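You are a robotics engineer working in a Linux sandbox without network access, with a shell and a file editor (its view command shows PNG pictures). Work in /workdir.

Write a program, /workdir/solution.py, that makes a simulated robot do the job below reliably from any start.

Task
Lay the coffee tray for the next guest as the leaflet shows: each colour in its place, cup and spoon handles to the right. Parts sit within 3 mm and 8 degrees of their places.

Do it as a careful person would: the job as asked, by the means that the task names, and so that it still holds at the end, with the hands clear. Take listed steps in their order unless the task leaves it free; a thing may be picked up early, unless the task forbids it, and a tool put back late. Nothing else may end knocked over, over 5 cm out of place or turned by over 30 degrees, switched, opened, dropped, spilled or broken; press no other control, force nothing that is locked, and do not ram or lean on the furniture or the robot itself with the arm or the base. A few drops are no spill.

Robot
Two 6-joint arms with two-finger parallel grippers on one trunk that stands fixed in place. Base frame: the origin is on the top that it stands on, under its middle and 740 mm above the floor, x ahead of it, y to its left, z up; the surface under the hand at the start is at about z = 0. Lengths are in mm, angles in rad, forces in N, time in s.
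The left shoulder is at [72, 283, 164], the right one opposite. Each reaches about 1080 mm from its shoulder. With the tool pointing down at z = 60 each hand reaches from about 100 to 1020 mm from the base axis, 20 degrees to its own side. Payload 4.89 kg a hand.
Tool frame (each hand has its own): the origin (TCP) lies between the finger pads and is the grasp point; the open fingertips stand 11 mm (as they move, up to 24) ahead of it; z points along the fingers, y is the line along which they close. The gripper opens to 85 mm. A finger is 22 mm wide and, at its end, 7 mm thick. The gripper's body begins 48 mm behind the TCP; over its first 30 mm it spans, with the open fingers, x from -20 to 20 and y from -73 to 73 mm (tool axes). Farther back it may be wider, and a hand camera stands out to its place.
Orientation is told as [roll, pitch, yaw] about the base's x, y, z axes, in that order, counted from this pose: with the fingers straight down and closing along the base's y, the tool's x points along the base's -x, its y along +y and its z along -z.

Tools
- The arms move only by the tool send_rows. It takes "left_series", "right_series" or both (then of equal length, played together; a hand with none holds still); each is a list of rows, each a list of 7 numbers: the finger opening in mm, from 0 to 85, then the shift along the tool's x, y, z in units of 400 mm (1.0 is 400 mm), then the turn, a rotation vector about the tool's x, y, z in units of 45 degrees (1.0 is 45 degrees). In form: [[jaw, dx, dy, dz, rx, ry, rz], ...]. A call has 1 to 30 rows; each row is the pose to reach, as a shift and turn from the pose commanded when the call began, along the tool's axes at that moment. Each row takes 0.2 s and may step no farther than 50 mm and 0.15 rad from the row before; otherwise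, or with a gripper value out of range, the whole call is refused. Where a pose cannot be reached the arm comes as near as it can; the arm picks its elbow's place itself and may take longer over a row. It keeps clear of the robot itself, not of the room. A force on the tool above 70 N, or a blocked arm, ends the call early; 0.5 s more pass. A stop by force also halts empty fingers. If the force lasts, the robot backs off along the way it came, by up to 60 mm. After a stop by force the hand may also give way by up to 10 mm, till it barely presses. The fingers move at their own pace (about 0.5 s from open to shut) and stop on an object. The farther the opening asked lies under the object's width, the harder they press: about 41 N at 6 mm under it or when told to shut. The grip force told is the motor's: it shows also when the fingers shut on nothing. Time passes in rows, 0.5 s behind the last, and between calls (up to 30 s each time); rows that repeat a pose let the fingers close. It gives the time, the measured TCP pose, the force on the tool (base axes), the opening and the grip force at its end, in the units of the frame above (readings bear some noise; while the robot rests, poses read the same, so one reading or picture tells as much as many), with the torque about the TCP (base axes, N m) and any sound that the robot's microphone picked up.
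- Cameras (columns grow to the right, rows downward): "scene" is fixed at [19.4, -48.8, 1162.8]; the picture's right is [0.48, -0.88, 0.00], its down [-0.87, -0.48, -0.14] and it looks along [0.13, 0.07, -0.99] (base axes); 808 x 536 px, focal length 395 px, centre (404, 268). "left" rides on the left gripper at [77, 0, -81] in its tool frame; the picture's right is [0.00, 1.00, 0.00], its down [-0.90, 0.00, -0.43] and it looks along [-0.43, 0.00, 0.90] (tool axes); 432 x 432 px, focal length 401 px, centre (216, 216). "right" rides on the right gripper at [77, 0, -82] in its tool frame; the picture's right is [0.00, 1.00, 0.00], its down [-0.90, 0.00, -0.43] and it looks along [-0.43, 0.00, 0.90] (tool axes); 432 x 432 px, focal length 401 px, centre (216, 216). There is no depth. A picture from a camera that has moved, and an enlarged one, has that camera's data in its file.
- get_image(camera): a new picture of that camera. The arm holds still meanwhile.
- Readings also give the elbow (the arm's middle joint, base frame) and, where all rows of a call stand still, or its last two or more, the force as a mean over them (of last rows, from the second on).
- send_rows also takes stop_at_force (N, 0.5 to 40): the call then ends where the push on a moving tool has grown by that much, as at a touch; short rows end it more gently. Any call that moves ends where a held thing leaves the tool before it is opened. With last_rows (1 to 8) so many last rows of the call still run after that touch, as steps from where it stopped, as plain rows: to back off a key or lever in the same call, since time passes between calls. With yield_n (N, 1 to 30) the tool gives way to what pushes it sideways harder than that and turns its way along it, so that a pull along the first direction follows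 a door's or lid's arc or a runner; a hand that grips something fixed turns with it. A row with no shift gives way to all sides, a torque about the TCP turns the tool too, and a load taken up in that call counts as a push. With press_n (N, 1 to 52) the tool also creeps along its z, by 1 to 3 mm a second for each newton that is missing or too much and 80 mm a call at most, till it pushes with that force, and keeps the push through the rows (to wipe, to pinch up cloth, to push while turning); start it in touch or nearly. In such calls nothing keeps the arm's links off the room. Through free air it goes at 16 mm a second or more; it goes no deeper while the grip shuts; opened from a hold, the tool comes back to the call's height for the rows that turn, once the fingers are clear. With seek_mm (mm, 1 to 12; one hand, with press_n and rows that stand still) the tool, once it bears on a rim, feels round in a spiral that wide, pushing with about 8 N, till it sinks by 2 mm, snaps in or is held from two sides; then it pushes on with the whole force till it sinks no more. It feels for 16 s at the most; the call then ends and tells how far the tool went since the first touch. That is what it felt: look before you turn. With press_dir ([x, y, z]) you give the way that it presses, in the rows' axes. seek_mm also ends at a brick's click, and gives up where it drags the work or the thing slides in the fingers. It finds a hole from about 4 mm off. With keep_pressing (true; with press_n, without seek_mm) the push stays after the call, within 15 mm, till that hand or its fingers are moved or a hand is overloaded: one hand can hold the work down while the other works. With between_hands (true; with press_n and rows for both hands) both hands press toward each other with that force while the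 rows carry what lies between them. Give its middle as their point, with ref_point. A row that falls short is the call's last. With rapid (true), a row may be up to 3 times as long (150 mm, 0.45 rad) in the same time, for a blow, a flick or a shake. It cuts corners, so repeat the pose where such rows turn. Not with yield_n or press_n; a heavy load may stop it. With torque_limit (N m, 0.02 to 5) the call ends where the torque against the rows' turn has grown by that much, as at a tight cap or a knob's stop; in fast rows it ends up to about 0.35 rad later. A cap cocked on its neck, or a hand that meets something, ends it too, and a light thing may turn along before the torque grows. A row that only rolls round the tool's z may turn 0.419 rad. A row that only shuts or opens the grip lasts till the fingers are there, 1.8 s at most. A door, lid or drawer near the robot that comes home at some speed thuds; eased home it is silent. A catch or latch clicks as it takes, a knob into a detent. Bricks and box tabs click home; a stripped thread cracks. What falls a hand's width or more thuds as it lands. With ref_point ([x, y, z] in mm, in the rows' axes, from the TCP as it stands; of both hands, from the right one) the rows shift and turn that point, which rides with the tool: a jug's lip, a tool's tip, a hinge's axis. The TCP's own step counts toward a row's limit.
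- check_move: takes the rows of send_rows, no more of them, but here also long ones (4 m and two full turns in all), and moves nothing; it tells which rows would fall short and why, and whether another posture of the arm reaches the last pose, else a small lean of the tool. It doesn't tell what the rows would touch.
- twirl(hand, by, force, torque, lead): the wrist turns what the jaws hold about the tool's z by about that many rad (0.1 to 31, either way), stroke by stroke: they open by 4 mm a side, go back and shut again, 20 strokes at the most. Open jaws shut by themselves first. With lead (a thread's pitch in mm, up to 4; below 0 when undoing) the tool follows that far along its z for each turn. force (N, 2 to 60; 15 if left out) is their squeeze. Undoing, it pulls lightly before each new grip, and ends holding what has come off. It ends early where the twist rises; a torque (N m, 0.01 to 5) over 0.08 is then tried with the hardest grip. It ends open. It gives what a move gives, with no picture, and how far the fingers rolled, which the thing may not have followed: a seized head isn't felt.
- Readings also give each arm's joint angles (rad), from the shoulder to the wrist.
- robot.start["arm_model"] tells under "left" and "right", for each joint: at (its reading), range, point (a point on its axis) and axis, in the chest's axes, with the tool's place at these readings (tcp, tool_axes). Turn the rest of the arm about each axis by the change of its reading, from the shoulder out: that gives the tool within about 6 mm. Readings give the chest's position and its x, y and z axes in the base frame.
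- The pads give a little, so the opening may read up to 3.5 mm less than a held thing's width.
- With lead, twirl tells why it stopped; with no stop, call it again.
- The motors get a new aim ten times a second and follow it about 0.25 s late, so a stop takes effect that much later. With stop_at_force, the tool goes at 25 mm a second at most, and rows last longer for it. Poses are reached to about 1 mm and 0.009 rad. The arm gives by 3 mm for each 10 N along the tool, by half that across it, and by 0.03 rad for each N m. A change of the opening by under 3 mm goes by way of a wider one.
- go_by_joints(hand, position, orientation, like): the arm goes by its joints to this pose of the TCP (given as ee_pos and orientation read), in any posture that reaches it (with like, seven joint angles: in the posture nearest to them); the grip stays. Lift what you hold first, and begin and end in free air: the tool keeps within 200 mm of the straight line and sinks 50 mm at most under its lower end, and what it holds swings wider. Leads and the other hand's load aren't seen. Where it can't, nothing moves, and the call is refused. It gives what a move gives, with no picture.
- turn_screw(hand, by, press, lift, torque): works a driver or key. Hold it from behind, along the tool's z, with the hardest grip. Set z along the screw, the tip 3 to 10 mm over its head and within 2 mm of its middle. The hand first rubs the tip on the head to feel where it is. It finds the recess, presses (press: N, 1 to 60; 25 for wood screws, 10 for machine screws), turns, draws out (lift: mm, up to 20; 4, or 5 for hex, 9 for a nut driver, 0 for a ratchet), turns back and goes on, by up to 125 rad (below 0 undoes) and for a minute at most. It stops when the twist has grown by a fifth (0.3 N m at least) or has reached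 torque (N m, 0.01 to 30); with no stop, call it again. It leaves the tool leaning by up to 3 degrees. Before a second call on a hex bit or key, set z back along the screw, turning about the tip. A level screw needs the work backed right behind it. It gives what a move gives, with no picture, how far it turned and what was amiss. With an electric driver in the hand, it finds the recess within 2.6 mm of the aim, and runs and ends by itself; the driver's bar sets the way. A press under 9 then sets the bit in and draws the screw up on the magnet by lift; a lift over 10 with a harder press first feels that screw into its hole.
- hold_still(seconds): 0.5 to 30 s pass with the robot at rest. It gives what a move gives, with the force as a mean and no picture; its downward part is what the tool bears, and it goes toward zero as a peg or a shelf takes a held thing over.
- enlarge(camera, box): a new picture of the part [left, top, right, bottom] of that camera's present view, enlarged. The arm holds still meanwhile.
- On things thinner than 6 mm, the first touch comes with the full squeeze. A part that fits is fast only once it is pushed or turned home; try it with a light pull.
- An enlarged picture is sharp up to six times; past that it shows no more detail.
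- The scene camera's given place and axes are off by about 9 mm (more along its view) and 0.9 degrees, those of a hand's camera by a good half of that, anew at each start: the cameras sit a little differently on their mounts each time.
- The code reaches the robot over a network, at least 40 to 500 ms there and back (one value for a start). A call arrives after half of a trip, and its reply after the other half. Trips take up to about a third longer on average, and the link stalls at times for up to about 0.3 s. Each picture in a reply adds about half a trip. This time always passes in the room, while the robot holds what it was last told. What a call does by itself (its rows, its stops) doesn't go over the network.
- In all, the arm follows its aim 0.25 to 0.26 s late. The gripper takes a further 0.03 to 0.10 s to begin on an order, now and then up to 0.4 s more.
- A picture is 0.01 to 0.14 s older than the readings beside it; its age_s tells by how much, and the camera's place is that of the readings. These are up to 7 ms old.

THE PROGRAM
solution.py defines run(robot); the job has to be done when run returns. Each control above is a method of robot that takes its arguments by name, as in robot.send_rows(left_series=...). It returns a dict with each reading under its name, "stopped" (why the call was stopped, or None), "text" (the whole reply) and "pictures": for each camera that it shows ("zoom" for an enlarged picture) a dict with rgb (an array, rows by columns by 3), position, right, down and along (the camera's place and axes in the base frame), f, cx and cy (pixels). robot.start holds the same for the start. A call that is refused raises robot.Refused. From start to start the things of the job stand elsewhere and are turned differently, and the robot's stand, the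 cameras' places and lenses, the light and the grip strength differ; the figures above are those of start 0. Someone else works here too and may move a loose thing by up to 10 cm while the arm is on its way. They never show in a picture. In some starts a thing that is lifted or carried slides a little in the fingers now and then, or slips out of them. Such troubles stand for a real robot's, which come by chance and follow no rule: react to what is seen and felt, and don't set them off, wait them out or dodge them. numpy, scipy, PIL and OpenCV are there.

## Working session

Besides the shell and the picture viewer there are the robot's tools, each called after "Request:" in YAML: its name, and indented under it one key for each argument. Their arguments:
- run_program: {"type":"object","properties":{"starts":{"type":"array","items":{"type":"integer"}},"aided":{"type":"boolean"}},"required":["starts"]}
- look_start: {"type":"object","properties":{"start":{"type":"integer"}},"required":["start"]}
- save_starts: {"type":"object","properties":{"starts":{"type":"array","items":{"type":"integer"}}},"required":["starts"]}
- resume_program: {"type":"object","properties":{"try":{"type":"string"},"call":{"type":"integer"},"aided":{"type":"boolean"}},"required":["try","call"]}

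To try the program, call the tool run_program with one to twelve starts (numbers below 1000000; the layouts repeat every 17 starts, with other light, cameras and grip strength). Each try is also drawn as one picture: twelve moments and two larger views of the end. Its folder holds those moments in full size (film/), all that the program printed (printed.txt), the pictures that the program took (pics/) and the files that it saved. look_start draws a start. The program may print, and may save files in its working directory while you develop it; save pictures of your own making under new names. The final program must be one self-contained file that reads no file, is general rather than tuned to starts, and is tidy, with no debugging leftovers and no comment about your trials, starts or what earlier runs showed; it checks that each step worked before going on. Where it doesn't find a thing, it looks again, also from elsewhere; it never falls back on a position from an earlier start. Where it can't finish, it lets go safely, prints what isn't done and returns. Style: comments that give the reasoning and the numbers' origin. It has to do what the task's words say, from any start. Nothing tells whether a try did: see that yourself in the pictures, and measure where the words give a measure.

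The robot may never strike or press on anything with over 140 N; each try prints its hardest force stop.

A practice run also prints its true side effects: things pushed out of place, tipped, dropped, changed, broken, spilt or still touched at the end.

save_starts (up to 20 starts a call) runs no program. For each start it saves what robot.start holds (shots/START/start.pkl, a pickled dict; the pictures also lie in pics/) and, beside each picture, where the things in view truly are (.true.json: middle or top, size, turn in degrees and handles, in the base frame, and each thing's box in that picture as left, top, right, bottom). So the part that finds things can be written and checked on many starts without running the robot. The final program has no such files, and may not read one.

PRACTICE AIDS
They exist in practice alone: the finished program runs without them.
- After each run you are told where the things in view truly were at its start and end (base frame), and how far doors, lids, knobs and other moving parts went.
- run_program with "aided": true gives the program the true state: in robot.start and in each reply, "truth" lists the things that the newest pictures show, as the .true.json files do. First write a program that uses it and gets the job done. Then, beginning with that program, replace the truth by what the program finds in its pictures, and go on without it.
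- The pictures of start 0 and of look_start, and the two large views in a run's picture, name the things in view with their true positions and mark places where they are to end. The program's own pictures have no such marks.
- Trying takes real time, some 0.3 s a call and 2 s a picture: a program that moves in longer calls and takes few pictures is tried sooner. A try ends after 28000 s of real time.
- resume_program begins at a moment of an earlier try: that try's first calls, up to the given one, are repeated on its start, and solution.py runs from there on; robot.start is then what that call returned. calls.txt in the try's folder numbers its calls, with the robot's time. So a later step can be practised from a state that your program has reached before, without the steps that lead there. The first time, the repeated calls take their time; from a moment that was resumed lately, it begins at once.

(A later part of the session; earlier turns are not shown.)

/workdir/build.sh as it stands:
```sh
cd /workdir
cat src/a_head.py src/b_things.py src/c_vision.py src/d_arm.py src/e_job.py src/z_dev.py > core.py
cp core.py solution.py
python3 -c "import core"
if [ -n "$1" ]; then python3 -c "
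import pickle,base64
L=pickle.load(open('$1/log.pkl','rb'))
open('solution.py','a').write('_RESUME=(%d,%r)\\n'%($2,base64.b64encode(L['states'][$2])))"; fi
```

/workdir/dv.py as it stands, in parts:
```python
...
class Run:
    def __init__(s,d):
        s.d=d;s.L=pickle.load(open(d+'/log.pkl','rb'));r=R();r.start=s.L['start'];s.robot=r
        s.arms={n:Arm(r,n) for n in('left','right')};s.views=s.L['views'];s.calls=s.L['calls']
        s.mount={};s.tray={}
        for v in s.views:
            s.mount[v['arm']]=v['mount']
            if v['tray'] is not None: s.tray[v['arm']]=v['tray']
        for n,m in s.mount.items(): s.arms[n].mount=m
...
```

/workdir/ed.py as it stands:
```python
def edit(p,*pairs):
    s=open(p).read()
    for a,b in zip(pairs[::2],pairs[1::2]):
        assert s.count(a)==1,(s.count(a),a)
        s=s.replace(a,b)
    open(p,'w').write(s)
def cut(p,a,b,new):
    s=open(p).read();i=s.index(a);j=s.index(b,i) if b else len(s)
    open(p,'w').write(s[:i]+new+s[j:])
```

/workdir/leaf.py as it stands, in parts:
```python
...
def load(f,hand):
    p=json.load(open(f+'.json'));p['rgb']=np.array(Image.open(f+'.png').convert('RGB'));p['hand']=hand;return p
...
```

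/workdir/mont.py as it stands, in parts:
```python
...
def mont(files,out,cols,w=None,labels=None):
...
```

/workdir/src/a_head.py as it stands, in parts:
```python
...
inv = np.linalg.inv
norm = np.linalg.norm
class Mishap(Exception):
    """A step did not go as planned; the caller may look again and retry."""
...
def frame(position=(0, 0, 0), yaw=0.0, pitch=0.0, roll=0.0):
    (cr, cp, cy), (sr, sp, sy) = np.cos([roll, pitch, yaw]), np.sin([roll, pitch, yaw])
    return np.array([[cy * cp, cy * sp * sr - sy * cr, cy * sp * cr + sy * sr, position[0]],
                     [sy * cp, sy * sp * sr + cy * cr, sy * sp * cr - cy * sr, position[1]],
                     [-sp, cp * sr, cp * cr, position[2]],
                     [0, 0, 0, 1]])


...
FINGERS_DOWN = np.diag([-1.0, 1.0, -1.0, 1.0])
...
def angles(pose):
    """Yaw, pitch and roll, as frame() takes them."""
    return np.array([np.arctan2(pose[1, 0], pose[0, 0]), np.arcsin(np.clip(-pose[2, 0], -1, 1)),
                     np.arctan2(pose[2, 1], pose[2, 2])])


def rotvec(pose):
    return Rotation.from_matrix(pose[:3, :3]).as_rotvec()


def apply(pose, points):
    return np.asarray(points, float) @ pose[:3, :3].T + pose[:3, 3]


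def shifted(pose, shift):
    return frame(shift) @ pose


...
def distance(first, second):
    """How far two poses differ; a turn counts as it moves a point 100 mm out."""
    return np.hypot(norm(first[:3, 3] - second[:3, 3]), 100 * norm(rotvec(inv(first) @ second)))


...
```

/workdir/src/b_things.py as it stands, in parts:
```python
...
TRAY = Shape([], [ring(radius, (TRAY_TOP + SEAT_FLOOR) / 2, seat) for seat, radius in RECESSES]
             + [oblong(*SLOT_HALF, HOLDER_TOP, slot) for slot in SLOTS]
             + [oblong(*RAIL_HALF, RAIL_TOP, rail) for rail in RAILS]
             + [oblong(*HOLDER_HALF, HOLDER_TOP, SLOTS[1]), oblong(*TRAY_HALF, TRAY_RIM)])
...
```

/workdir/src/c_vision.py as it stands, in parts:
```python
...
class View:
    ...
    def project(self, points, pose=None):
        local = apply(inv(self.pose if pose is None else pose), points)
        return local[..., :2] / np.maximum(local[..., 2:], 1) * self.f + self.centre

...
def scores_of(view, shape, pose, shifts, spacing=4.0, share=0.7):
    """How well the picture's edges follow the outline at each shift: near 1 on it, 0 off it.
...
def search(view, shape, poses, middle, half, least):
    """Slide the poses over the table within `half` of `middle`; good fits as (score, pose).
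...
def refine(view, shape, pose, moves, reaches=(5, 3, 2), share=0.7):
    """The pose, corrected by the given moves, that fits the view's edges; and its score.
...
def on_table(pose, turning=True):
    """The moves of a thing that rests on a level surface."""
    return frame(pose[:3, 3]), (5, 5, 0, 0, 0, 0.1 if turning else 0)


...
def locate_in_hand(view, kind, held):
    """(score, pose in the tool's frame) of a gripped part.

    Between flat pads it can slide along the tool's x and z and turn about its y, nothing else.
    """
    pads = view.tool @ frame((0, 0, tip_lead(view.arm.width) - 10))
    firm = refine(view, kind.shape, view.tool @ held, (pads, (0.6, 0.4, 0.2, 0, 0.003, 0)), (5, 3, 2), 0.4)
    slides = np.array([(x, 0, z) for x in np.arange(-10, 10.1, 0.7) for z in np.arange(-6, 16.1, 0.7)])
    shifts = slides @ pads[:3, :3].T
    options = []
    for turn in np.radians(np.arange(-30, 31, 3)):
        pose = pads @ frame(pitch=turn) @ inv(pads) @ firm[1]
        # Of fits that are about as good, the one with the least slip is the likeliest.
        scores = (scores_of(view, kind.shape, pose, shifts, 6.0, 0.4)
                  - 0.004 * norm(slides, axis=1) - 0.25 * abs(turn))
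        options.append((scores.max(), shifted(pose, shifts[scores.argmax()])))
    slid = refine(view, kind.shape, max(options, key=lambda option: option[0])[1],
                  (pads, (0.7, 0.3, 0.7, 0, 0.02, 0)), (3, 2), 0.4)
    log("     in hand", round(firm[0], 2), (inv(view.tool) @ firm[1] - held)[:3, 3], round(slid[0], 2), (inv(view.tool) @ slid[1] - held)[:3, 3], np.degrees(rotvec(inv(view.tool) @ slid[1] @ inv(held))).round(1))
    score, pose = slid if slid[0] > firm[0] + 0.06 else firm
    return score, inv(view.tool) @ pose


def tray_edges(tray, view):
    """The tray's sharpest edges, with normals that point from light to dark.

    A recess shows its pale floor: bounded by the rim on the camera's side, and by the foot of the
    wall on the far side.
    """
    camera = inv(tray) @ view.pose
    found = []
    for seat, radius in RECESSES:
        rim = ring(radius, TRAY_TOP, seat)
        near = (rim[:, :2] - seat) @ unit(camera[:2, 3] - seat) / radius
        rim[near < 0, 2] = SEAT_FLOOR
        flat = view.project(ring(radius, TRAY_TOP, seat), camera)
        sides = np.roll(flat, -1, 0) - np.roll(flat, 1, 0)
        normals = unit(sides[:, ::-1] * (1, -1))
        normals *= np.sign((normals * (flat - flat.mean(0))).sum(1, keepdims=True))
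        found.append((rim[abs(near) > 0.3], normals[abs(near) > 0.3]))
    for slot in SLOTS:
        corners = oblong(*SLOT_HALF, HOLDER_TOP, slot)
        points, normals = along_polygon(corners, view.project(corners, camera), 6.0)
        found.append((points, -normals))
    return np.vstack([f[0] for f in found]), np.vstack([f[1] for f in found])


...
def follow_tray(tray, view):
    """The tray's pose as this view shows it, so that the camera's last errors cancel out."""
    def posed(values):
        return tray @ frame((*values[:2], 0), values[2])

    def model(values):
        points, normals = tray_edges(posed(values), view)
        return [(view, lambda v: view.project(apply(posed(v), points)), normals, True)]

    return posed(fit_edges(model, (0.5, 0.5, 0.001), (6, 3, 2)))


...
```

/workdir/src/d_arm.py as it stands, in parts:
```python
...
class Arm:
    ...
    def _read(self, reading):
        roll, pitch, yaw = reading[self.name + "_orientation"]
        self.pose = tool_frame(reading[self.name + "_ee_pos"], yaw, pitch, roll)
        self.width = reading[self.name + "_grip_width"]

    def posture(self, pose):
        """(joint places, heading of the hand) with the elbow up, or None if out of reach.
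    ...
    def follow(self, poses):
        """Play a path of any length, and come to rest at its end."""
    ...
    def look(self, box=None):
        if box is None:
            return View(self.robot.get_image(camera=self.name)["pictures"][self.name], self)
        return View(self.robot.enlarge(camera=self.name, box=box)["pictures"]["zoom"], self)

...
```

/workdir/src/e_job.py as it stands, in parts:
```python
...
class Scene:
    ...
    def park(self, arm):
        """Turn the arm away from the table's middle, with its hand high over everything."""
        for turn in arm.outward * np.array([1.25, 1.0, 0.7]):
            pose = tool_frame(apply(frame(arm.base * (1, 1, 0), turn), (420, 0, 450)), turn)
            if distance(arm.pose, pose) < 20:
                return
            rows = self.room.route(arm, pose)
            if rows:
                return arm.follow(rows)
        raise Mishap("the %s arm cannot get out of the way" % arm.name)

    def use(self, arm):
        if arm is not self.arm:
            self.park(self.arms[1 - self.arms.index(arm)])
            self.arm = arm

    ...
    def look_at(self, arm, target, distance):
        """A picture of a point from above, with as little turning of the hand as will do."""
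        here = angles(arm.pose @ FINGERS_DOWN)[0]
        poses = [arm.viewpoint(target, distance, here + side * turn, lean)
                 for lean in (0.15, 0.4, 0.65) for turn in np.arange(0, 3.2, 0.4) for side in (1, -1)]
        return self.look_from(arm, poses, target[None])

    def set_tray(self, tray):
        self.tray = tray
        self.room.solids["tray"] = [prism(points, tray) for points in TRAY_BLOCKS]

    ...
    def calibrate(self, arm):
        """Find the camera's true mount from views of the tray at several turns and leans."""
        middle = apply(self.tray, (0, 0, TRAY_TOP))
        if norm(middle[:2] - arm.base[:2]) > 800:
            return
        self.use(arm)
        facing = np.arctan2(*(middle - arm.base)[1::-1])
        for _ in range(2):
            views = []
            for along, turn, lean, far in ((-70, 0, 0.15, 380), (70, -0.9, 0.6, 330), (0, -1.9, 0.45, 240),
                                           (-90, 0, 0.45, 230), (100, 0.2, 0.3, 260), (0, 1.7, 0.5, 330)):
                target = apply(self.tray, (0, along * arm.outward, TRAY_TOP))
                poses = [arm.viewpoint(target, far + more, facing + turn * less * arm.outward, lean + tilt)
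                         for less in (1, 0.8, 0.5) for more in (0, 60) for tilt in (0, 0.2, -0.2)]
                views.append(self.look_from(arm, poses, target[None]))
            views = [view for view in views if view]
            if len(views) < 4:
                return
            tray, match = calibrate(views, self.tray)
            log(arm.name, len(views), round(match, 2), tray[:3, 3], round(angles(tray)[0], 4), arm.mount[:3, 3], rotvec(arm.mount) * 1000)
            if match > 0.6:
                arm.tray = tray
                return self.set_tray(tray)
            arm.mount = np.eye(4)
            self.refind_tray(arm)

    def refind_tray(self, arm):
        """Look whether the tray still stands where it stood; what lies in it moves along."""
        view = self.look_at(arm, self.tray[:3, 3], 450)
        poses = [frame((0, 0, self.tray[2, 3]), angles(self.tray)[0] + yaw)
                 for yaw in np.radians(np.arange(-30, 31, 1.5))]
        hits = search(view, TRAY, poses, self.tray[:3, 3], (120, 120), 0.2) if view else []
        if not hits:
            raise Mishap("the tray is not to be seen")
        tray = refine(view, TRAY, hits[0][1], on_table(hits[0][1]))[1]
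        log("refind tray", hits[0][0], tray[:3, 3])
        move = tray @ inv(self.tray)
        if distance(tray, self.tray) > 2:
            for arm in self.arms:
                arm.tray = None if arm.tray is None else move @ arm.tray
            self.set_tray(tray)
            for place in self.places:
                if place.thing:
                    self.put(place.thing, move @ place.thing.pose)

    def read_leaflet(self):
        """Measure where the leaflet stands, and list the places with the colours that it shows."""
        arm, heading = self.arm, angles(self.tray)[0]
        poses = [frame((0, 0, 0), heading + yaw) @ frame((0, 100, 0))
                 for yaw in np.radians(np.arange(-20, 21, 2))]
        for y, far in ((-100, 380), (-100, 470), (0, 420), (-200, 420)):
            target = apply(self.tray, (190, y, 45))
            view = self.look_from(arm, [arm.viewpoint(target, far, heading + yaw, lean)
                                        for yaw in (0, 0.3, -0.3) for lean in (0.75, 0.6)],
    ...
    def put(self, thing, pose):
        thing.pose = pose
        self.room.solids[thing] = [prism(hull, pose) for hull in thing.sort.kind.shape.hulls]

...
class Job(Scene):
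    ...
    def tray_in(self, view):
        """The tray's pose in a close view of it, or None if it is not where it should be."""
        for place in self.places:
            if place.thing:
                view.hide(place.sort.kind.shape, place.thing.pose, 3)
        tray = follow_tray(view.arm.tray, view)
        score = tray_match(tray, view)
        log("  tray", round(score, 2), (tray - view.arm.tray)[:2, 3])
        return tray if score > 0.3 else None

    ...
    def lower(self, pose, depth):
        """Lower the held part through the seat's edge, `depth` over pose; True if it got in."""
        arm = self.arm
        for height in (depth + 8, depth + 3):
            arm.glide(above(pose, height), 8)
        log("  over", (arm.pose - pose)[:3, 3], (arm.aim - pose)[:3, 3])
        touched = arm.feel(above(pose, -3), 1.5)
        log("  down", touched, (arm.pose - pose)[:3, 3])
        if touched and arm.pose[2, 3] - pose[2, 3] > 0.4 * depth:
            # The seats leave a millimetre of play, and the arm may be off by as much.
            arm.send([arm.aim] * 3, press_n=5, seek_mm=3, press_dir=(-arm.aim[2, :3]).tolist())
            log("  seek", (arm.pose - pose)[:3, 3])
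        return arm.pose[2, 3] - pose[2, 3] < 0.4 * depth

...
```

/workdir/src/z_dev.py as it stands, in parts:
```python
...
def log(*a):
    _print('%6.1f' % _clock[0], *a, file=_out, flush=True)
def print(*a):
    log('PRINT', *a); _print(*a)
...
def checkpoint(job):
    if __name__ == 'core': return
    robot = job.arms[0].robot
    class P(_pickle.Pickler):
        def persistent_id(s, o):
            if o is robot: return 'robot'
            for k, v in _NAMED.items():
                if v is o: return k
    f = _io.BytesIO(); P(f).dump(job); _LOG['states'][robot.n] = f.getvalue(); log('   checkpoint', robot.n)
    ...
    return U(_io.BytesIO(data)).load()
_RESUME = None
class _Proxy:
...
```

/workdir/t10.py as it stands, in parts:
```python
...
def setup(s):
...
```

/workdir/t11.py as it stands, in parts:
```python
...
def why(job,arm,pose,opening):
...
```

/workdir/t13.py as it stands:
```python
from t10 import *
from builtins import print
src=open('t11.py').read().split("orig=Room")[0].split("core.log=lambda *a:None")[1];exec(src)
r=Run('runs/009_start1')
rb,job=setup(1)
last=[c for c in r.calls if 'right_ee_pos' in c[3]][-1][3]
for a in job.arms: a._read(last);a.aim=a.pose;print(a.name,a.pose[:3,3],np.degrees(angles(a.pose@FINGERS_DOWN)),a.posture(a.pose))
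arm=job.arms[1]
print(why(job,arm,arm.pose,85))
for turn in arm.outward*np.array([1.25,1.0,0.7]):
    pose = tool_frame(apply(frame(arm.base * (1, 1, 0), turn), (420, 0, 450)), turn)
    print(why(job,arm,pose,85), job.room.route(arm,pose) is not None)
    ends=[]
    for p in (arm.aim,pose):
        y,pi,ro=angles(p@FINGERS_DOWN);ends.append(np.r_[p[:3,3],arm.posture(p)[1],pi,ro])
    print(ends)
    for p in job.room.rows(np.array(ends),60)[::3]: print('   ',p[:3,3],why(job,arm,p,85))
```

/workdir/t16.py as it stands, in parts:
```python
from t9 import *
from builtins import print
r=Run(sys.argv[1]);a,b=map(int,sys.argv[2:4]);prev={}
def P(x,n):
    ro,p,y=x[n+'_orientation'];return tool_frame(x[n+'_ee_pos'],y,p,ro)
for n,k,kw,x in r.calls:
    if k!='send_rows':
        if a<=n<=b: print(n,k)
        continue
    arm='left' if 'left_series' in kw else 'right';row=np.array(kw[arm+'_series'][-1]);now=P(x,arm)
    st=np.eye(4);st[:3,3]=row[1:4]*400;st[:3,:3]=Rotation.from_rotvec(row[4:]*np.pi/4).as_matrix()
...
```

```bash
cd /workdir && python3 - <<'E'
from ed import *
cut('src/c_vision.py','    options = []\n    for turn in np.radians','def tray_edges','''    options = []
    for turn in np.radians(np.arange(-30, 31, 3)):
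        pose = pads @ frame(pitch=turn) @ inv(pads) @ firm[1]
        scores = scores_of(view, kind.shape, pose, shifts, 6.0, 0.4) - 0.003 * norm(slides, axis=1)
        options.append((scores.max() - 0.2 * abs(turn), shifted(pose, shifts[scores.argmax()])))
    slid = refine(view, kind.shape, options[len(options) // 2][1],
                  (pads, (0.7, 0.3, 0.7, 0, 0.003, 0)), (3, 2), 0.4)
    turned = refine(view, kind.shape, max(options, key=lambda option: option[0])[1],
                    (pads, (0.7, 0.3, 0.7, 0, 0.03, 0)), (3, 2), 0.4)
    log("     in hand", *["%.2f %s %.1f |" % (s, (inv(view.tool) @ p - held)[:3, 3].round(1), np.degrees(rotvec(inv(view.tool) @ p @ inv(held)))[1]) for s, p in (firm, slid, turned)])
    # More freedom always fits a little better, so a slip is believed only on clear evidence.
    score, pose = max(zip((firm, slid, turned), (0, 0.06, 0.13)), key=lambda fit: fit[0][0] - fit[1])[0]
    return score, inv(view.tool) @ pose


''')
edit('src/c_vision.py','(0.5, 0.5, 0.001), (6, 3, 2)','(2, 2, 0.004), (12, 6, 3, 2)')
edit('src/e_job.py','''            if rows:
                arm.follow(rows)
                return arm.look()
''','''            if rows:
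                try:
                    arm.follow(rows)
                    return arm.look()
                except Mishap as mishap:
                    log("   look_from", mishap)
                    continue
''')
cut('src/e_job.py','    def refind_tray','    def read_leaflet','''    def move_tray(self, tray):
        """The arm at work has seen the tray at another pose; what lies in it has moved along."""
        move = tray @ inv(self.tray if self.arm.tray is None else self.arm.tray)
        log("TRAY MOVED", (move @ self.tray - self.tray)[:2, 3], np.degrees(angles(move)[0]).round(2))
        self.set_tray(move @ self.tray)
        for arm in self.arms:
            arm.tray = None if arm.tray is None else move @ arm.tray
        for place in self.places:
            if place.thing:
                self.put(place.thing, move @ place.thing.pose)

    def refind_tray(self):
        view = self.look_at(self.arm, self.tray[:3, 3], 430)
        poses = [frame((0, 0, self.tray[2, 3]), angles(self.tray)[0] + yaw)
                 for yaw in np.radians(np.arange(-30, 31, 1.5))]
        hits = search(view, TRAY, poses, self.tray[:3, 3], (120, 120), 0.2) if view else []
        if not hits:
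            raise Mishap("the tray is not to be seen")
        log("refind tray", hits[0][0])
        self.move_tray(follow_tray(refine(view, TRAY, hits[0][1], on_table(hits[0][1]))[1], view))

''')
edit('src/e_job.py','''            arm.mount = np.eye(4)
            self.refind_tray(arm)''','''            arm.mount = np.eye(4)
            self.refind_tray()''','''                self.refind_tray(arm)
''','''                self.refind_tray()
''','''        return tray if score > 0.3 else None''','''        if score < 0.5:
            return None
        # Smaller differences are the camera's own, and hold for this view alone.
        if distance(tray, view.arm.tray) > 1.5:
            self.move_tray(tray)
        return tray''',
'''        if touched and arm.pose[2, 3] - pose[2, 3] > 0.4 * depth:''','''        # From this height down the seat guides the part, and it settles when let go.
        inside = pose[2, 3] + 0.6 * depth
        if touched and arm.pose[2, 3] > inside:''',
'''        return arm.pose[2, 3] - pose[2, 3] < 0.4 * depth''','''        return arm.pose[2, 3] < inside''')
edit('dv.py',"r.start=s.L['start'];","r.start=s.L['start'] if 'left' in s.L['start'].get('pictures',{}) and 'arm_model' in s.L['start'] else pickle.load(open('shots/%d/start.pkl'%(int(d.split('start')[-1])%17),'rb'));")
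edit('src/z_dev.py',"    if __name__ == 'core': return\n    robot =","    if __name__ == 'core': return\n    robot =")
E
sed -i 's/^            if r.get(.pictures.): _truth.*/&\n            if s.n > _MAX: raise SystemError("too many calls")/; s/^_RESUME = None/_RESUME = None; _MAX = 520/' src/z_dev.py
sh build.sh runs/010_start1 53; python3 t16.py runs/011_start1 159 163;  python3 - <<'E'
exec(open('t13.py').read().split("r=Run")[0])
r=Run('runs/011_start1');rb,job=setup(1)
cs=[c for c in r.calls if 'right_ee_pos' in c[3]]
for a in job.arms: a._read(cs[-2][3]);a.aim=a.pose
arm=job.arms[1];print(job.arms[0].pose[:3,3])
for row in cs[-1][2]['right_series'][:7]:
    row=np.array(row);st=np.eye(4);st[:3,3]=row[1:4]*400;st[:3,:3]=Rotation.from_rotvec(row[4:]*np.pi/4).as_matrix();p=arm.pose@st
    print(p[:3,3],np.degrees(angles(p@FINGERS_DOWN)),why(job,arm,p,85))
print(arm.posture(p)[0],cs[-1][3]['right_joint angles'],cs[-1][3]['right_ee_pos'])
E
```

```text
159 l 532.1 30 {} step [ -64.74 -868.24 -166.37] at [294.7 473.4 415.8] [-12.7   4.3   0.2] miss [ 1.87 -1.02  1.53] w85.0 F [-0.4  0.4 -1.1] 
160 l 534.8 10 {} step [-34.   231.12 -36.16] at [380.4 689.4 447.9] [40.1  0.1 -0.1] miss [-0.94 -1.27 -2.1 ] w85.0 F [ 0.1  0.6 -0.3] 
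161 r 538.6 15 {} step [400.22 124.44 170.26] at [ 186.3 -399.   280.4] [ 0.  19.6  0.1] miss [ 0.15 -1.01 -0.94] w85.5 F [-0.3  0.1 -0.6] 
162 get_image
163 r 543.5 13 {} step [ 199.64 -154.33   70.61] at [ 150.7 -467.   294.3] [-6.5 19.7 -0.2] miss [176.26  86.19  13.76] w85.5 F [ 0.3 -0.4 -0.6] 
[380.3 689.4 447.9]
[ 186.3  -399.    295.54] [ 0.   19.6   0.11] [(68.7, 'own1', 30), (73.3, 'own2', 30)]
[ 170.54 -429.47  295.54] [-3.   19.62  0.1 ] [(61.0, 'own1', 22), (68.6, 'own2', 22)]
[ 154.79 -459.94  295.54] [-6.   19.64  0.09] [(27.9, 'rod2', 40), (58.2, 'own1', 22)]
[ 139.03 -490.41  295.54] [-9.   19.66  0.08] [(23.6, 'rod2', 40), (59.7, 'own1', 22)]
[ 123.27 -520.88  295.54] [-12.    19.69   0.07] [(65.8, 'own1', 22), (68.1, 'rod2', 40)]
[ 107.51 -551.35  295.54] [-15.    19.71   0.06] [(77.3, 'own1', 22), (81.5, 'own0', 30)]
[  74.25 -551.81  295.54] [-18.75  19.74   0.04] [(72.6, 'own1', 22), (75.1, 'own0', 30)]
[[ 191.99 -460.53  163.9 ]
 [ 294.83 -126.73  406.05]
 [ 169.62  -88.15  406.05]
 [  59.7  -445.27  524.42]
 [ 181.04 -482.66  524.42]
 [ 151.58 -578.25  523.32]] [-1.147, -0.955, 0.0, 2.187, 1.054, 1.868, -1.007] [150.7, -467.0, 294.3]
```

Request:
resume_program:
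  try: "010_start1"
  call: 53
  aided: true

```text
start 1: the program ran to its end; ended at 937 s after 369 calls; force stops 0; side effects: none; picture: runs/012_start1/film.png
truly, at the start (base frame, mm): tea packet middle [328.0, -340.0, 38.0], turned -90.0 degrees; tea packet middle [373.0, -340.0, 38.0], turned -90.0 degrees; tea packet middle [283.0, -340.0, 38.0], turned -90.0 degrees; coffee capsule middle [347.0, -257.0, 15.0], turned -38.0 degrees; coffee capsule middle [465.0, -417.0, 15.0], turned 7.0 degrees; coffee capsule middle [219.0, -371.0, 15.0], turned -98.0 degrees; milk pot middle [209.0, -257.0, 14.0], turned -86.0 degrees; sugar pot middle [279.0, 373.0, 22.0], turned 167.0 degrees; sugar pot lid middle [12.0, 144.0, 14.0], turned 40.0 degrees; espresso cup middle [343.0, 260.0, 28.0], turned 77.0 degrees; espresso cup middle [473.0, 261.0, 28.0], turned -30.0 degrees; leaflet middle [573.0, -24.0, 133.0], turned -88.0 degrees; coffee tray middle [306.0, -10.0, 19.0], turned -90.0 degrees
truly, at the end (base frame, mm): tea packet middle [389.0, 115.0, 52.0], turned -90.0 degrees; tea packet middle [389.0, 43.0, 52.0], turned -90.0 degrees; tea packet middle [388.0, -28.0, 52.0], turned -90.0 degrees; coffee capsule middle [320.0, 129.0, 24.0], turned -8.0 degrees; coffee capsule middle [320.0, 76.0, 24.0], turned 66.0 degrees; coffee capsule middle [318.0, 24.0, 24.0], turned -106.0 degrees; coffee capsule middle [318.0, -29.0, 24.0], turned -84.0 degrees; milk pot middle [303.0, -96.0, 23.0], turned -86.0 degrees; milk pot middle [303.0, -152.0, 23.0], turned 138.0 degrees; sugar pot middle [370.0, -138.0, 31.0], turned 120.0 degrees; sugar pot lid middle [370.0, -139.0, 60.0], turned 85.0 degrees; espresso cup middle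 [343.0, 260.0, 28.0], turned 77.0 degrees; espresso cup middle [473.0, 261.0, 28.0], turned -30.0 degrees; espresso spoon middle [210.0, 25.0, 21.0], turned -100.0 degrees; espresso spoon middle [285.0, 20.0, 22.0], turned -107.0 degrees; light bulb middle [228.0, 725.0, 36.0], turned -90.0 degrees
Traceback (most recent call last):
  File "solution.py", line 1565, in run
    p.n = _RESUME[0]; finish(_restore(p, _b64.b64decode(_RESUME[1])))
                      ~~~~~~^^^^^^^^^^^^^^^^^^^^^^^^^^^^^^^^^^^^^^^^^
  File "solution.py", line 1493, in finish
    job.lay(place)
    ~~~~~~~^^^^^^^
  File "solution.py", line 1457, in lay
    thing = self.find(place.sort, near)
  File "solution.py", line 1276, in find
    raise Mishap("it was not found")
<run_path>.Mishap: it was not found

real 901 cpu 125 views 115
```

```bash
cd /workdir && grep -v "edges\|checkpoint" runs/012_start1/dev.txt | cut -c1-170 | sed 's/; the commanded pose.*//' | head -230
```

```text
   0.0 == tea packet 1
   0.0 plan right 1.3 (array([90., -0.,  0.]), array([90., -0.,  0.]))
 136.1   close 0 0.78 0.48 [ 328.23 -341.23    5.82] [0.52 0.17] -89.9 TRUE-est [-0.2  1.2 -0.7] yaw -0.1 tilt 0
 141.3   grip 9.1 [0.07 0.23 1.32]
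 147.6      in hand 0.76 [-0.8 -0.1 -0. ] -0.0 | 0.78 [-0.9 -0.1  0.1] 0.0 | 0.80 [ 0.  -0.1  1.2] 5.5 |
 147.6   held 1 0.76 [-0.76 -0.08 -0.02] [ 0. -0. -0.] 9.1 TRUE-est [-0.5  0.9 -0.6] yaw 0.3 tilt 0
 147.6   tray 0.94 [-0.43  0.19]
 150.9   over [ 0.44  0.03 20.52] [ 0.17  0.01 20.51]
 153.6   down True [ 0.64 -0.97  9.42]
 157.1   laid 2 0.77 [0.27 5.86] -0.1 TRUE-est [ 0.2 -6.4  8.8] yaw 0.0 tilt 0
 157.1 NOT IN PLACE
 157.1 == tea packet 2
 157.1 plan right 1.4 (array([90., -0.,  0.]), array([90., -0.,  0.]))
 162.5   close 3 0.79 0.42 [ 373.17 -340.6     5.82] [0.33 0.57] -89.7 TRUE-est [-0.2  0.6 -0.7] yaw -0.3 tilt 0
 167.6   grip 8.9 [ 0.6  -0.63  0.62]
 173.6      in hand 0.69 [ 0.2 -0.5  0.1] 0.1 | 0.71 [-0.2 -0.5  0.5] 0.1 | 0.81 [10.4 -0.5 -4.7] 15.0 |
 173.6   held 4 0.69 [ 0.2  -0.51  0.08] [ 0.   0.1 -0. ] 8.9 TRUE-est [-0.5  0.6 -0.8] yaw 0.1 tilt 0
 173.6   tray 0.97 [-0.2  -0.14]
 176.9   over [-0.1   0.15 20.32] [-0.04  0.06 20.43]
 179.4   down True [ 0.8  -0.05  9.42]
 182.9   laid 5 0.73 [0.16 6.52] 0.2 TRUE-est [ 0.2 -6.1  8.8] yaw -0.2 tilt 0
 182.9 NOT IN PLACE
 182.9 == tea packet 3
 182.9 plan right 1.4 (array([90., -0.,  0.]), array([90., -0.,  0.]))
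 188.1   close 6 0.82 0.59 [ 283.3  -341.03    5.82] [0.2  0.24] -89.8 TRUE-est [-0.3  1.  -0.7] yaw -0.2 tilt 0
 193.2   grip 8.6 [ 0.07 -0.6  -0.48]
 198.8      in hand 0.68 [-0.2  0.1  0. ] 0.1 | 0.69 [-0.5  0.1  0.3] 0.1 | 0.78 [1.2 0.1 1.7] 9.1 |
 198.8   held 7 0.68 [-0.23  0.08  0.04] [0.  0.1 0. ] 8.6 TRUE-est [-0.4  0.5 -0.9] yaw -0.3 tilt 0
 198.8   tray 0.87 [-0.22 -0.19]
 202.1   over [-0.43  0.27 20.66] [-0.17  0.11 20.56]
 204.7   down True [-1.33 -0.73 11.46]
 222.3    call 96 SAYS ['the right tool went since the first touch: [-1.9, -0.1, 0.1]']
 222.3   seek [-2.83 -0.93  9.46]
 226.2   laid 8 0.75 [-0.6   5.11] 0.4 TRUE-est [-0.1 -6.6  8.8] yaw -0.5 tilt 1
 226.2 NOT IN PLACE
 226.2 == capsule 1
 226.2 plan right 0.1 (array([30., -0.,  0.]), array([60., -0.,  0.]))
 232.6   close 9 0.92 0.78 [ 347.53 -257.63    0.82] [-0.35  0.31] -90.0 TRUE-est [-0.5  0.6 -0.1] yaw  tilt 0
 237.9   grip 27.4 [ 0.61 -0.19 -0.5 ]
 243.7      in hand 0.77 [ 0.6 -0.2  0. ] 0.0 | 0.86 [-0.  -0.2  1.4] -0.0 | 0.87 [-0.  -0.2  1.2] -0.7 |
 243.7   held 10 0.86 [-0.   -0.24  1.42] [ 0. -0. -0.] 27.4 TRUE-est [-0.4  0.2  0.9] yaw  tilt 1
 243.7   tray 0.76 [ 0.18 -1.77]
 243.7 TRAY MOVED [ 0.18 -1.77] -0.34
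 246.8   over [-0.22 -0.31 12.88] [-0.09 -0.12 12.03]
 248.7   down True [1.28 0.89 8.08]
 252.9    call 112 send_rows STOPPED stopped in row 3 (right hand): it sank and bears again, or is held from two sides
 252.9    call 112 SAYS ['the right tool went since the first touch: [-1.1, 0.4, -9.9]']
 252.9   seek [ 0.28  1.49 -1.52]
 256.2   laid 11 0.91 [0.13 0.72] -0.0 TRUE-est [ 0.3  0.7 -0.6] yaw  tilt 0
 256.2 == capsule 2
 256.2 plan right 0.0 (array([ 0., -0.,  0.]), array([60., -0.,  0.]))
 264.3   close 12 0.89 0.66 [ 465.32 -417.46    0.82] [-0.6   0.18] -90.0 TRUE-est [-0.3  0.5 -0.1] yaw  tilt 0
 269.8   grip 27.1 [-0.28 -2.14 -0.7 ]
 277.2      in hand 0.85 [0.8 0.1 0.1] -0.0 | 0.83 [0.4 0.1 0.9] -0.0 | 0.83 [0.4 0.1 0.9] 0.1 |
 277.2   held 13 0.85 [0.77 0.13 0.12] [ 0. -0.  0.] 27.1 TRUE-est [ 0.   0.4 -0.2] yaw  tilt 0
 277.2   tray 0.74 [-0.3   0.01]
 280.4   over [-0.01 -0.76 12.28] [-0.01 -0.3  11.81]
 282.9   down True [ 0.29  0.24 -0.52]
 286.4   laid 14 0.92 [ 0.4  -0.27] -0.0 TRUE-est [ 0.3  0.6 -0.6] yaw  tilt 0
 286.4 == capsule 3
 286.4 plan right 0.0 (array([15., -0.,  0.]), array([60., -0.,  0.]))
 293.3   close 15 0.92 0.25 [ 417.59 -299.95    0.82] [-0.44  0.06] -90.0 TRUE-est [-0.6  1.  -0.1] yaw  tilt 0
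 298.2   grip 27.2 [ 0.9  -0.33 -1.  ]
 303.6      in hand 0.78 [ 0.7 -0.5  0.1] -0.0 | 0.79 [ 0.5 -0.6  0.5] -0.0 | 0.80 [ 0.5 -0.6  1.2] 2.4 |
 303.6   held 16 0.78 [ 0.66 -0.49  0.14] [ 0. -0.  0.] 27.2 TRUE-est [ 0.4  0.5 -0.4] yaw  tilt 0
 303.6   tray 0.78 [-0.19 -0.15]
 306.7   over [-0.23  0.7  12.46] [-0.09  0.28 11.88]
 308.3   down True [0.67 1.3  9.26]
 312.5    call 143 send_rows STOPPED stopped in row 3 (right hand): it sank and bears again, or is held from two sides
 312.5    call 143 SAYS ['the right tool went since the first touch: [-1.5, -0.2, -9.8]']
 312.5   seek [-0.63  1.   -0.54]
 316.0   laid 17 0.94 [-0.92  0.41] -0.0 TRUE-est [-0.1  1.  -0.6] yaw  tilt 0
 316.0 == capsule 4
 316.0 plan right 3.5 (array([45., 15.,  0.]), array([60., 15.,  0.]))
 322.6   close 18 0.85 0.7 [ 218.67 -371.01    0.82] [-0.69  0.57] -90.0 TRUE-est [ 0.3  0.  -0.1] yaw  tilt 0
 326.2    call 151 SAYS ["right hand out of reach, approached as far as the arm can: row 6 (row 6: the arm would meet the robot's body; short by 5.0 mm and 0.0 rad)"]
 328.2   grip 25.3 [ 0.95 -0.16 -5.81]
 333.8      in hand 0.55 [ 0.2 -0.2  0.1] -0.0 | 0.78 [-0.6 -0.2  1.5] 0.0 | 0.73 [-0.6 -0.2  1.6] 0.3 |
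 333.8   held 19 0.78 [-0.58 -0.19  1.47] [-0.  0.  0.] 25.3 TRUE-est [-0.6  0.1  1.4] yaw  tilt 0
 333.8   tray 0.78 [-0.44 -0.07]
 336.9   over [ 0.88 -0.04 11.63] [ 0.33 -0.01 11.55]
 339.7   down False [-0.72 -0.04 -1.27]
 343.2   laid 20 0.87 [-0.56 -1.42] -0.0 TRUE-est [-0.2  1.8 -0.6] yaw  tilt 0
 343.2 == milk pot 1
 343.2 plan right 3.3 (array([45., 15.,  0.]), array([45., 15.,  0.]))
 349.0   close 21 0.81 0.36 [ 208.52 -257.52    0.82] [-0.69  0.43] -90.0 TRUE-est [ 0.5  0.5 -1.1] yaw  tilt 0
 354.4   grip 37.1 [-0.45  0.38  0.5 ]
 359.4      in hand 0.94 [-0.1 -0.2 -0.1] 0.0 | 0.93 [-0.1 -0.2 -0.1] 0.1 | 0.94 [ 0.3 -0.2 -0.2] 0.7 |
 359.4   held 22 0.94 [-0.15 -0.23 -0.05] [-0.  0. -0.] 37.1 TRUE-est [ 0.1 -0.1 -0.5] yaw  tilt 0
 359.4   tray 0.57 [-0.5  -0.02]
 362.6   over [ 0.9  -0.56 11.61] [ 0.35 -0.22 11.54]
 365.6   down True [-0.    0.84 -0.79]
 369.5   laid 23 0.98 [-0.46  0.71] -0.0 TRUE-est [ 0.   0.6 -1.6] yaw  tilt 0
 369.5 == milk pot 2
 369.5 plan right 4.2 (array([90., 15.,  0.]), array([45., 15.,  0.]))
 375.4   close 24 0.89 0.3 [  75.61 -213.01   -0.04] [-0.5  -0.13] -90.0 TRUE-est [ 0.4  0.  -0.3] yaw  tilt 0
 380.6   grip 37.2 [0.69 1.71 0.12]
 385.6      in hand 0.92 [-0.3 -0.  -0.4] -0.1 | 0.92 [ 0.3 -0.1 -1.1] -0.1 | 0.92 [ 0.4 -0.1 -1.1] 0.1 |
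 385.6   held 25 0.92 [-0.28 -0.03 -0.43] [ 0.  -0.1 -0. ] 37.2 TRUE-est [-0.2 -0.4 -0.5] yaw  tilt 0
 385.6   tray 0.48 [1.52 0.14]
 389.6 refind tray 0.5871519823451171
 389.6 TRAY MOVED [ 0.2  -0.01] -0.09
 398.2      in hand 0.93 [ 0.2 -0.1 -0.2] -0.0 | 0.94 [ 0.4 -0.2 -0.4] 0.0 | 0.94 [ 0.5 -0.2 -0.5] 0.2 |
 398.2   held 27 0.93 [ 0.18 -0.14 -0.2 ] [-0. -0.  0.] 37.2 TRUE-est [ 0.3  0.5 -1. ] yaw  tilt 0
 398.2   tray 0.09 [ 0.69 -1.43]
 402.3 refind tray 0.5673729876170295
 402.3 TRAY MOVED [0.16 0.45] -0.04
 410.7      in hand 0.94 [ 0.2 -0.1 -0. ] 0.0 | 0.95 [ 0.4 -0.2 -0.2] 0.1 | 0.95 [ 0.6 -0.2 -0.3] 0.4 |
 410.7   held 29 0.94 [ 0.21 -0.14 -0.05] [-0.  0.  0.] 37.2 TRUE-est [-0.  -0.2 -1.2] yaw  tilt 0
 410.7   tray 0.45 [1.92 0.46]
 414.7 refind tray 0.5427402346541811
 414.7 TRAY MOVED [-0.16  0.34] 0.03
 423.4      in hand 0.93 [-0.4  0.1 -0.2] 0.0 | 0.93 [-0.3  0.1 -0.3] 0.0 | 0.93 [-0.1  0.1 -0.3] 0.2 |
 423.4   held 31 0.93 [-0.39  0.1  -0.18] [ 0.  0. -0.] 37.2 TRUE-est [-0.5  0.4 -0.8] yaw  tilt 0
 423.4   tray 0.56 [4.65 0.19]
 423.4 TRAY MOVED [4.65 0.19] 0.13
 426.6   over [-0.76  0.57 11.88] [-0.3   0.22 11.65]
 427.8   down True [-0.66  0.67 11.98]
 433.4    call 201 send_rows STOPPED stopped in row 3 (right hand): it sank and bears again, or is held from two sides
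 433.4    call 201 SAYS ['the right tool went since the first touch: [-3.7, -1.3, -9.9]']
 433.4   seek [-4.56  0.07  1.98]
 436.9   laid 32 0.97 [-4.59 -0.32] 0.0 TRUE-est [-0.5 -0.3  1. ] yaw  tilt 0
 436.9 NOT IN PLACE
 436.9 == sugar pot
 442.3 plan left 3.2 (array([-15.,  15.,   0.]), array([-60.,  15.,   0.]))
 449.6   close 33 0.81 0.55 [279.13 373.01  -0.04] [0.16 0.19] -90.0 TRUE-est [-0.1 -0.   0.2] yaw  tilt 0
 455.5   grip 48.8 [ 0.36  1.25 -0.53]
 462.8      in hand 0.68 [ 0.2 -0.  -0.1] -0.2 | 0.69 [ 0.1 -0.1 -0.1] -0.3 | 0.69 [ 0.  -0.1 -0.2] -0.5 |
 462.8   held 34 0.68 [ 0.24 -0.04 -0.06] [-0.  -0.2  0. ] 48.8 TRUE-est [-0.1  0.3  0.4] yaw  tilt 0
 462.8   tray 0.42 [-3.32 -0.14]
 467.3 refind tray 0.48380819152072263
 467.3 TRAY MOVED [-4.59 -0.68] -0.26
 475.8      in hand 0.70 [-0.3  0.6 -0.1] -0.1 | 0.71 [-0.4  0.6 -0.1] -0.2 | 0.71 [-0.4  0.6 -0.1] -0.3 |
 475.8   held 36 0.7 [-0.31  0.58 -0.09] [ 0.  -0.1  0. ] 48.8 TRUE-est [-0.6 -0.2 -0.3] yaw  tilt 1
 475.8   tray 0.5 [-0.28 -1.55]
 475.8 TRAY MOVED [-0.28 -1.55] -0.0
 479.8   over [ 0.61 -0.65 11.51] [ 0.25 -0.26 11.51]
 481.0   down True [ 0.71 -0.55 11.41]
 487.2    call 222 send_rows STOPPED stopped in row 3 (left hand): it sank and bears again, or is held from two sides
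 487.2    call 222 SAYS ['the left tool went since the first touch: [1.3, 1.4, -9.0]']
 487.2   seek [1.71 0.85 2.41]
 490.7   laid 37 0.82 [ 1.62 -0.22] -0.0 TRUE-est [-1.   1.1  2.3] yaw  tilt 0
 490.7 == lid
 490.7 plan left 0.1 (array([-105.,   -0.,    0.]), array([-61.,  -0.,   0.]))
 497.6   close 38 0.81 0.04 [ 12.13 143.94  -0.04] [-0.42  0.12] -90.0 TRUE-est [-0.1  0.1  0.7] yaw  tilt 0
 502.2   grip 16.4 [ 0.27  0.   -0.85]
 508.1      in hand 0.78 [-0.1  0.3 -0. ] 0.0 | 0.71 [ 0.2  0.3 -0.5] 0.1 | 0.77 [ 0.6  0.3 -1. ] 1.2 |
 508.1   held 39 0.78 [-0.1   0.3  -0.02] [-0.  0.  0.] 16.4 TRUE-est [-0.8  0.3  0.3] yaw  tilt 0
 508.1   tray 0.75 [-0.79  1.55]
 508.1 TRAY MOVED [-0.79  1.55] 0.02
 511.4   over [-0.23 -0.05  9.3 ] [-0.09 -0.02  9.12]
 513.8   down True [-2.03 -1.55  1.6 ]
 517.3   laid 40 0.94 [-1.22 -2.64] -0.0 TRUE-est [-1.1  1.2  2.2] yaw  tilt 0
 517.3 NOT IN PLACE
 517.3 == cup 1
 517.3 plan left 0.5 (array([-30.,  -0.,   0.]), array([-91.,  -0.,   0.]))
 522.7   close 41 0.38 0.81 [463.05 266.93  -0.04] [-0.33  0.18] -74.2 TRUE-est [5.9 4.4 0.2] yaw 44.2 tilt 0
 522.7 MISHAP it is not where it was seen
 526.7 plan left 1.7 (array([77., -0.,  0.]), array([-91.,  -0.,   0.]))
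 532.6   close 42 0.52 0.82 [340.34 248.88  -0.04] [-0.29  0.08] 16.0 TRUE-est [-7.6  7.1  0.2] yaw 61.0 tilt 0
 532.6 plan left 1.0 (array([16., -0.,  0.]), array([-91.,  -0.,   0.]))
 538.0   close 43 0.37 0.84 [340.67 249.06  -0.04] [0.33 0.18] 74.8 TRUE-est [0.5 0.1 0.2] yaw 2.2 tilt 0
 538.0 MISHAP it is not where it was seen
 544.0    zoom 45 cup 0.58 0.46 [341.67 249.29]
 544.0    seen 44 cup 0.46 [341.67 249.29]
 544.0    zoom 46 cup 0.56 0.52 [464.94 266.99]
 544.0    seen 44 cup 0.52 [464.94 266.99]
 544.0 plan left 0.5 (array([-30.,  -0.,   0.]), array([-91.,  -0.,   0.]))
 551.0   close 47 0.24 0.68 [464.26 266.54  -2.61] [-0.67 -0.45] 40.1 TRUE-est [  1.  -13.4   2.8] yaw -70.1 tilt 0
 551.0 MISHAP it is not where it was seen
 554.8 plan left 1.7 (array([78., -0.,  0.]), array([-91.,  -0.,   0.]))
 560.9   close 48 0.28 0.84 [340.4  250.04  -2.61] [-1.27  0.75] 150.3 TRUE-est [12.7  5.4  2.8] yaw -73.3 tilt 0
 560.9 MISHAP it is not where it was seen
 564.9 == cup 2
 568.6    zoom 50 cup 0.58 0.53 [341.15 248.48]
 568.6    seen 49 cup 0.53 [341.15 248.48]
 568.6    zoom 51 cup 0.58 0.57 [464.7  266.62]
 568.6    seen 49 cup 0.57 [464.7  266.62]
 568.6 plan left 0.4 (array([-30.,  -0.,   0.]), array([-91.,  -0.,   0.]))
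 575.8   close 52 0.25 0.83 [464.15 266.4   -2.61] [-0.55 -0.21] 42.5 TRUE-est [  1.4 -13.6   2.8] yaw -72.5 tilt 0
 575.8 MISHAP it is not where it was seen
 579.6 plan left 1.6 (array([76., -0.,  0.]), array([-91.,  -0.,   0.]))
 585.5   close 53 0.27 0.87 [340.41 250.03  -2.61] [-0.74  1.55] 147.0 TRUE-est [12.4  4.9  2.8] yaw -70.0 tilt 0
 585.5 MISHAP it is not where it was seen
 591.6    zoom 55 cup 0.51 0.51 [340.45 249.66]
 591.6    seen 54 cup 0.51 [340.45 249.66]
 591.6    zoom 56 cup 0.5 0.55 [464.05 267.22]
 591.6    seen 54 cup 0.55 [464.05 267.22]
 591.6 plan left 0.4 (array([-29.,  -0.,   0.]), array([-91.,  -0.,   0.]))
 600.5   close 57 0.24 0.73 [464.27 266.44  -2.61] [ 0.22 -0.78] 39.4 TRUE-est [  0.9 -13.2   2.8] yaw -69.4 tilt 0
 600.5 MISHAP it is not where it was seen
 604.4 plan left 1.6 (array([76., -0.,  0.]), array([-91.,  -0.,   0.]))
 610.3   close 58 0.29 0.81 [340.54 250.07  -2.61] [0.09 0.4 ] 147.0 TRUE-est [12.3  4.8  2.8] yaw -70.0 tilt 0
 610.3 MISHAP it is not where it was seen
 616.3    zoom 60 cup 0.49 0.52 [464.02 267.23]
 616.3    seen 59 cup 0.52 [464.02 267.23]
 616.3    zoom 61 cup 0.49 0.5 [340.35 249.58]
 616.3    seen 59 cup 0.5 [340.35 249.58]
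 616.3 plan left 0.4 (array([-29.,  -0.,   0.]), array([-91.,  -0.,   0.]))
 625.5   close 62 0.29 0.65 [464.28 266.69  -2.61] [ 0.27 -0.54] 40.7 TRUE-est [  1.1 -13.6   2.8] yaw -70.7 tilt 0
 625.5 MISHAP it is not where it was seen
 629.5 == spoon 1
 629.5 plan left 4.3 (array([-90.,  15.,   0.]), array([-91.,  15.,   0.]))
 636.0   close 63 0.82 0.17 [207.04 261.83  12.96] [-0.64  0.29] -90.3 TRUE-est [-0.   1.  -0.5] yaw 0.3 tilt 0
 640.5   grip 7.9 [ 0.47  0.33 -0.44]
 645.9      in hand 0.93 [0.2 0.4 0. ] 0.0 | 0.90 [0.1 0.4 0.6] 0.0 | 0.92 [0.1 0.4 0.8] 0.8 |
 645.9   held 64 0.93 [0.17 0.4  0.  ] [-0.  0. -0.] 7.9 TRUE-est [-0.8  0.3  0.1] yaw -0.4 tilt 1
 645.9   tray 0.2 [ 0.06 -0.25]
 649.8 refind tray 0.5177618807170581
 649.8 TRAY MOVED [ 0.82 -0.21] 0.12
 657.7      in hand 0.93 [ 0.1  0.2 -0. ] 0.0 | 0.92 [0.  0.3 0.4] 0.0 | 0.93 [-0.2  0.2  2. ] 3.4 |
 657.7   held 66 0.93 [ 0.09  0.24 -0.02] [-0.  0.  0.] 7.9 TRUE-est [-0.6  1.   0.3] yaw 0.1 tilt 1
 657.7   tray 0.1 [-0.25 -0.42]
 661.8 refind tray 0.5626464519807671
 661.8 TRAY MOVED [0.11 0.24] 0.01
 669.9      in hand 0.94 [-0.1 -0.1 -0. ] 0.0 | 0.93 [-0.2 -0.1  0.5] 0.0 | 0.94 [-0.2 -0.1  0.7] 1.0 |
 669.9   held 68 0.94 [-0.11 -0.12 -0.01] [-0.  0.  0.] 7.9 TRUE-est [-0.9  0.7  0.1] yaw -0.8 tilt 1
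 669.9   tray 0.1 [-0.39 -0.66]
 673.9 refind tray 0.5664218962704517
 673.9 TRAY MOVED [ 0.13 -0.06] -0.02
 681.7      in hand 0.94 [-0.1 -0.1 -0. ] 0.0 | 0.92 [-0.1 -0.1  0.6] 0.0 | 0.93 [-0.2 -0.1  0.8] 0.8 |
 681.7   held 70 0.94 [-0.05 -0.1  -0.  ] [ 0.  0. -0.] 7.9 TRUE-est [-0.4  0.9 -0.5] yaw 0.2 tilt 1
 681.7   tray 0.2 [0. 0.]
 685.6 refind tray 0.5868104972679586
 685.6 TRAY MOVED [-0.59 -0.14] -0.03
 685.6 MISHAP it would not go into its seat
 691.9    call 328 SAYS ['heard: thud']
 694.0 plan left 0.8 (array([-90.,  -0.,   0.]), array([-90.,  -0.,   0.]))
 700.5   close 72 0.79 0.93 [243.1  262.26  12.96] [-0.78  0.78] -90.1 TRUE-est [-0.1  0.6 -0.5] yaw 0.1 tilt 0
 705.1   grip 7.6 [-0.16 -0.89 -0.95]
```

```bash
cd /workdir && cat > t21.py <<'E'
from t9 import *
r=Run(sys.argv[1]);ims=[];idx=list(map(int,sys.argv[2:]))
for i in idx:
    V=r.V(i);V.arm.mount=r.views[i]['mount']
    t=[t for t in r.views[i]['truth'] if t['name']=='coffee tray']
    tray=r.views[i]['tray']
    im=cv2.resize(V.rgb.astype(np.uint8),None,fx=4/3,fy=4/3,interpolation=cv2.INTER_CUBIC)
    pts,n=tray_edges(tray,V)
    for q in (V.project(apply(tray,pts))+.5)*4/3:
        if (abs(q)<2000).all(): cv2.circle(im,(int(q[0]),int(q[1])),1,(255,255,0),-1)
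    ims.append(im)
mont(ims,'v/m.png',3,labels=idx)
E
python3 t21.py runs/012_start1 13 22 25 34 39 41 43 64 72
```

```text
(no output)
```

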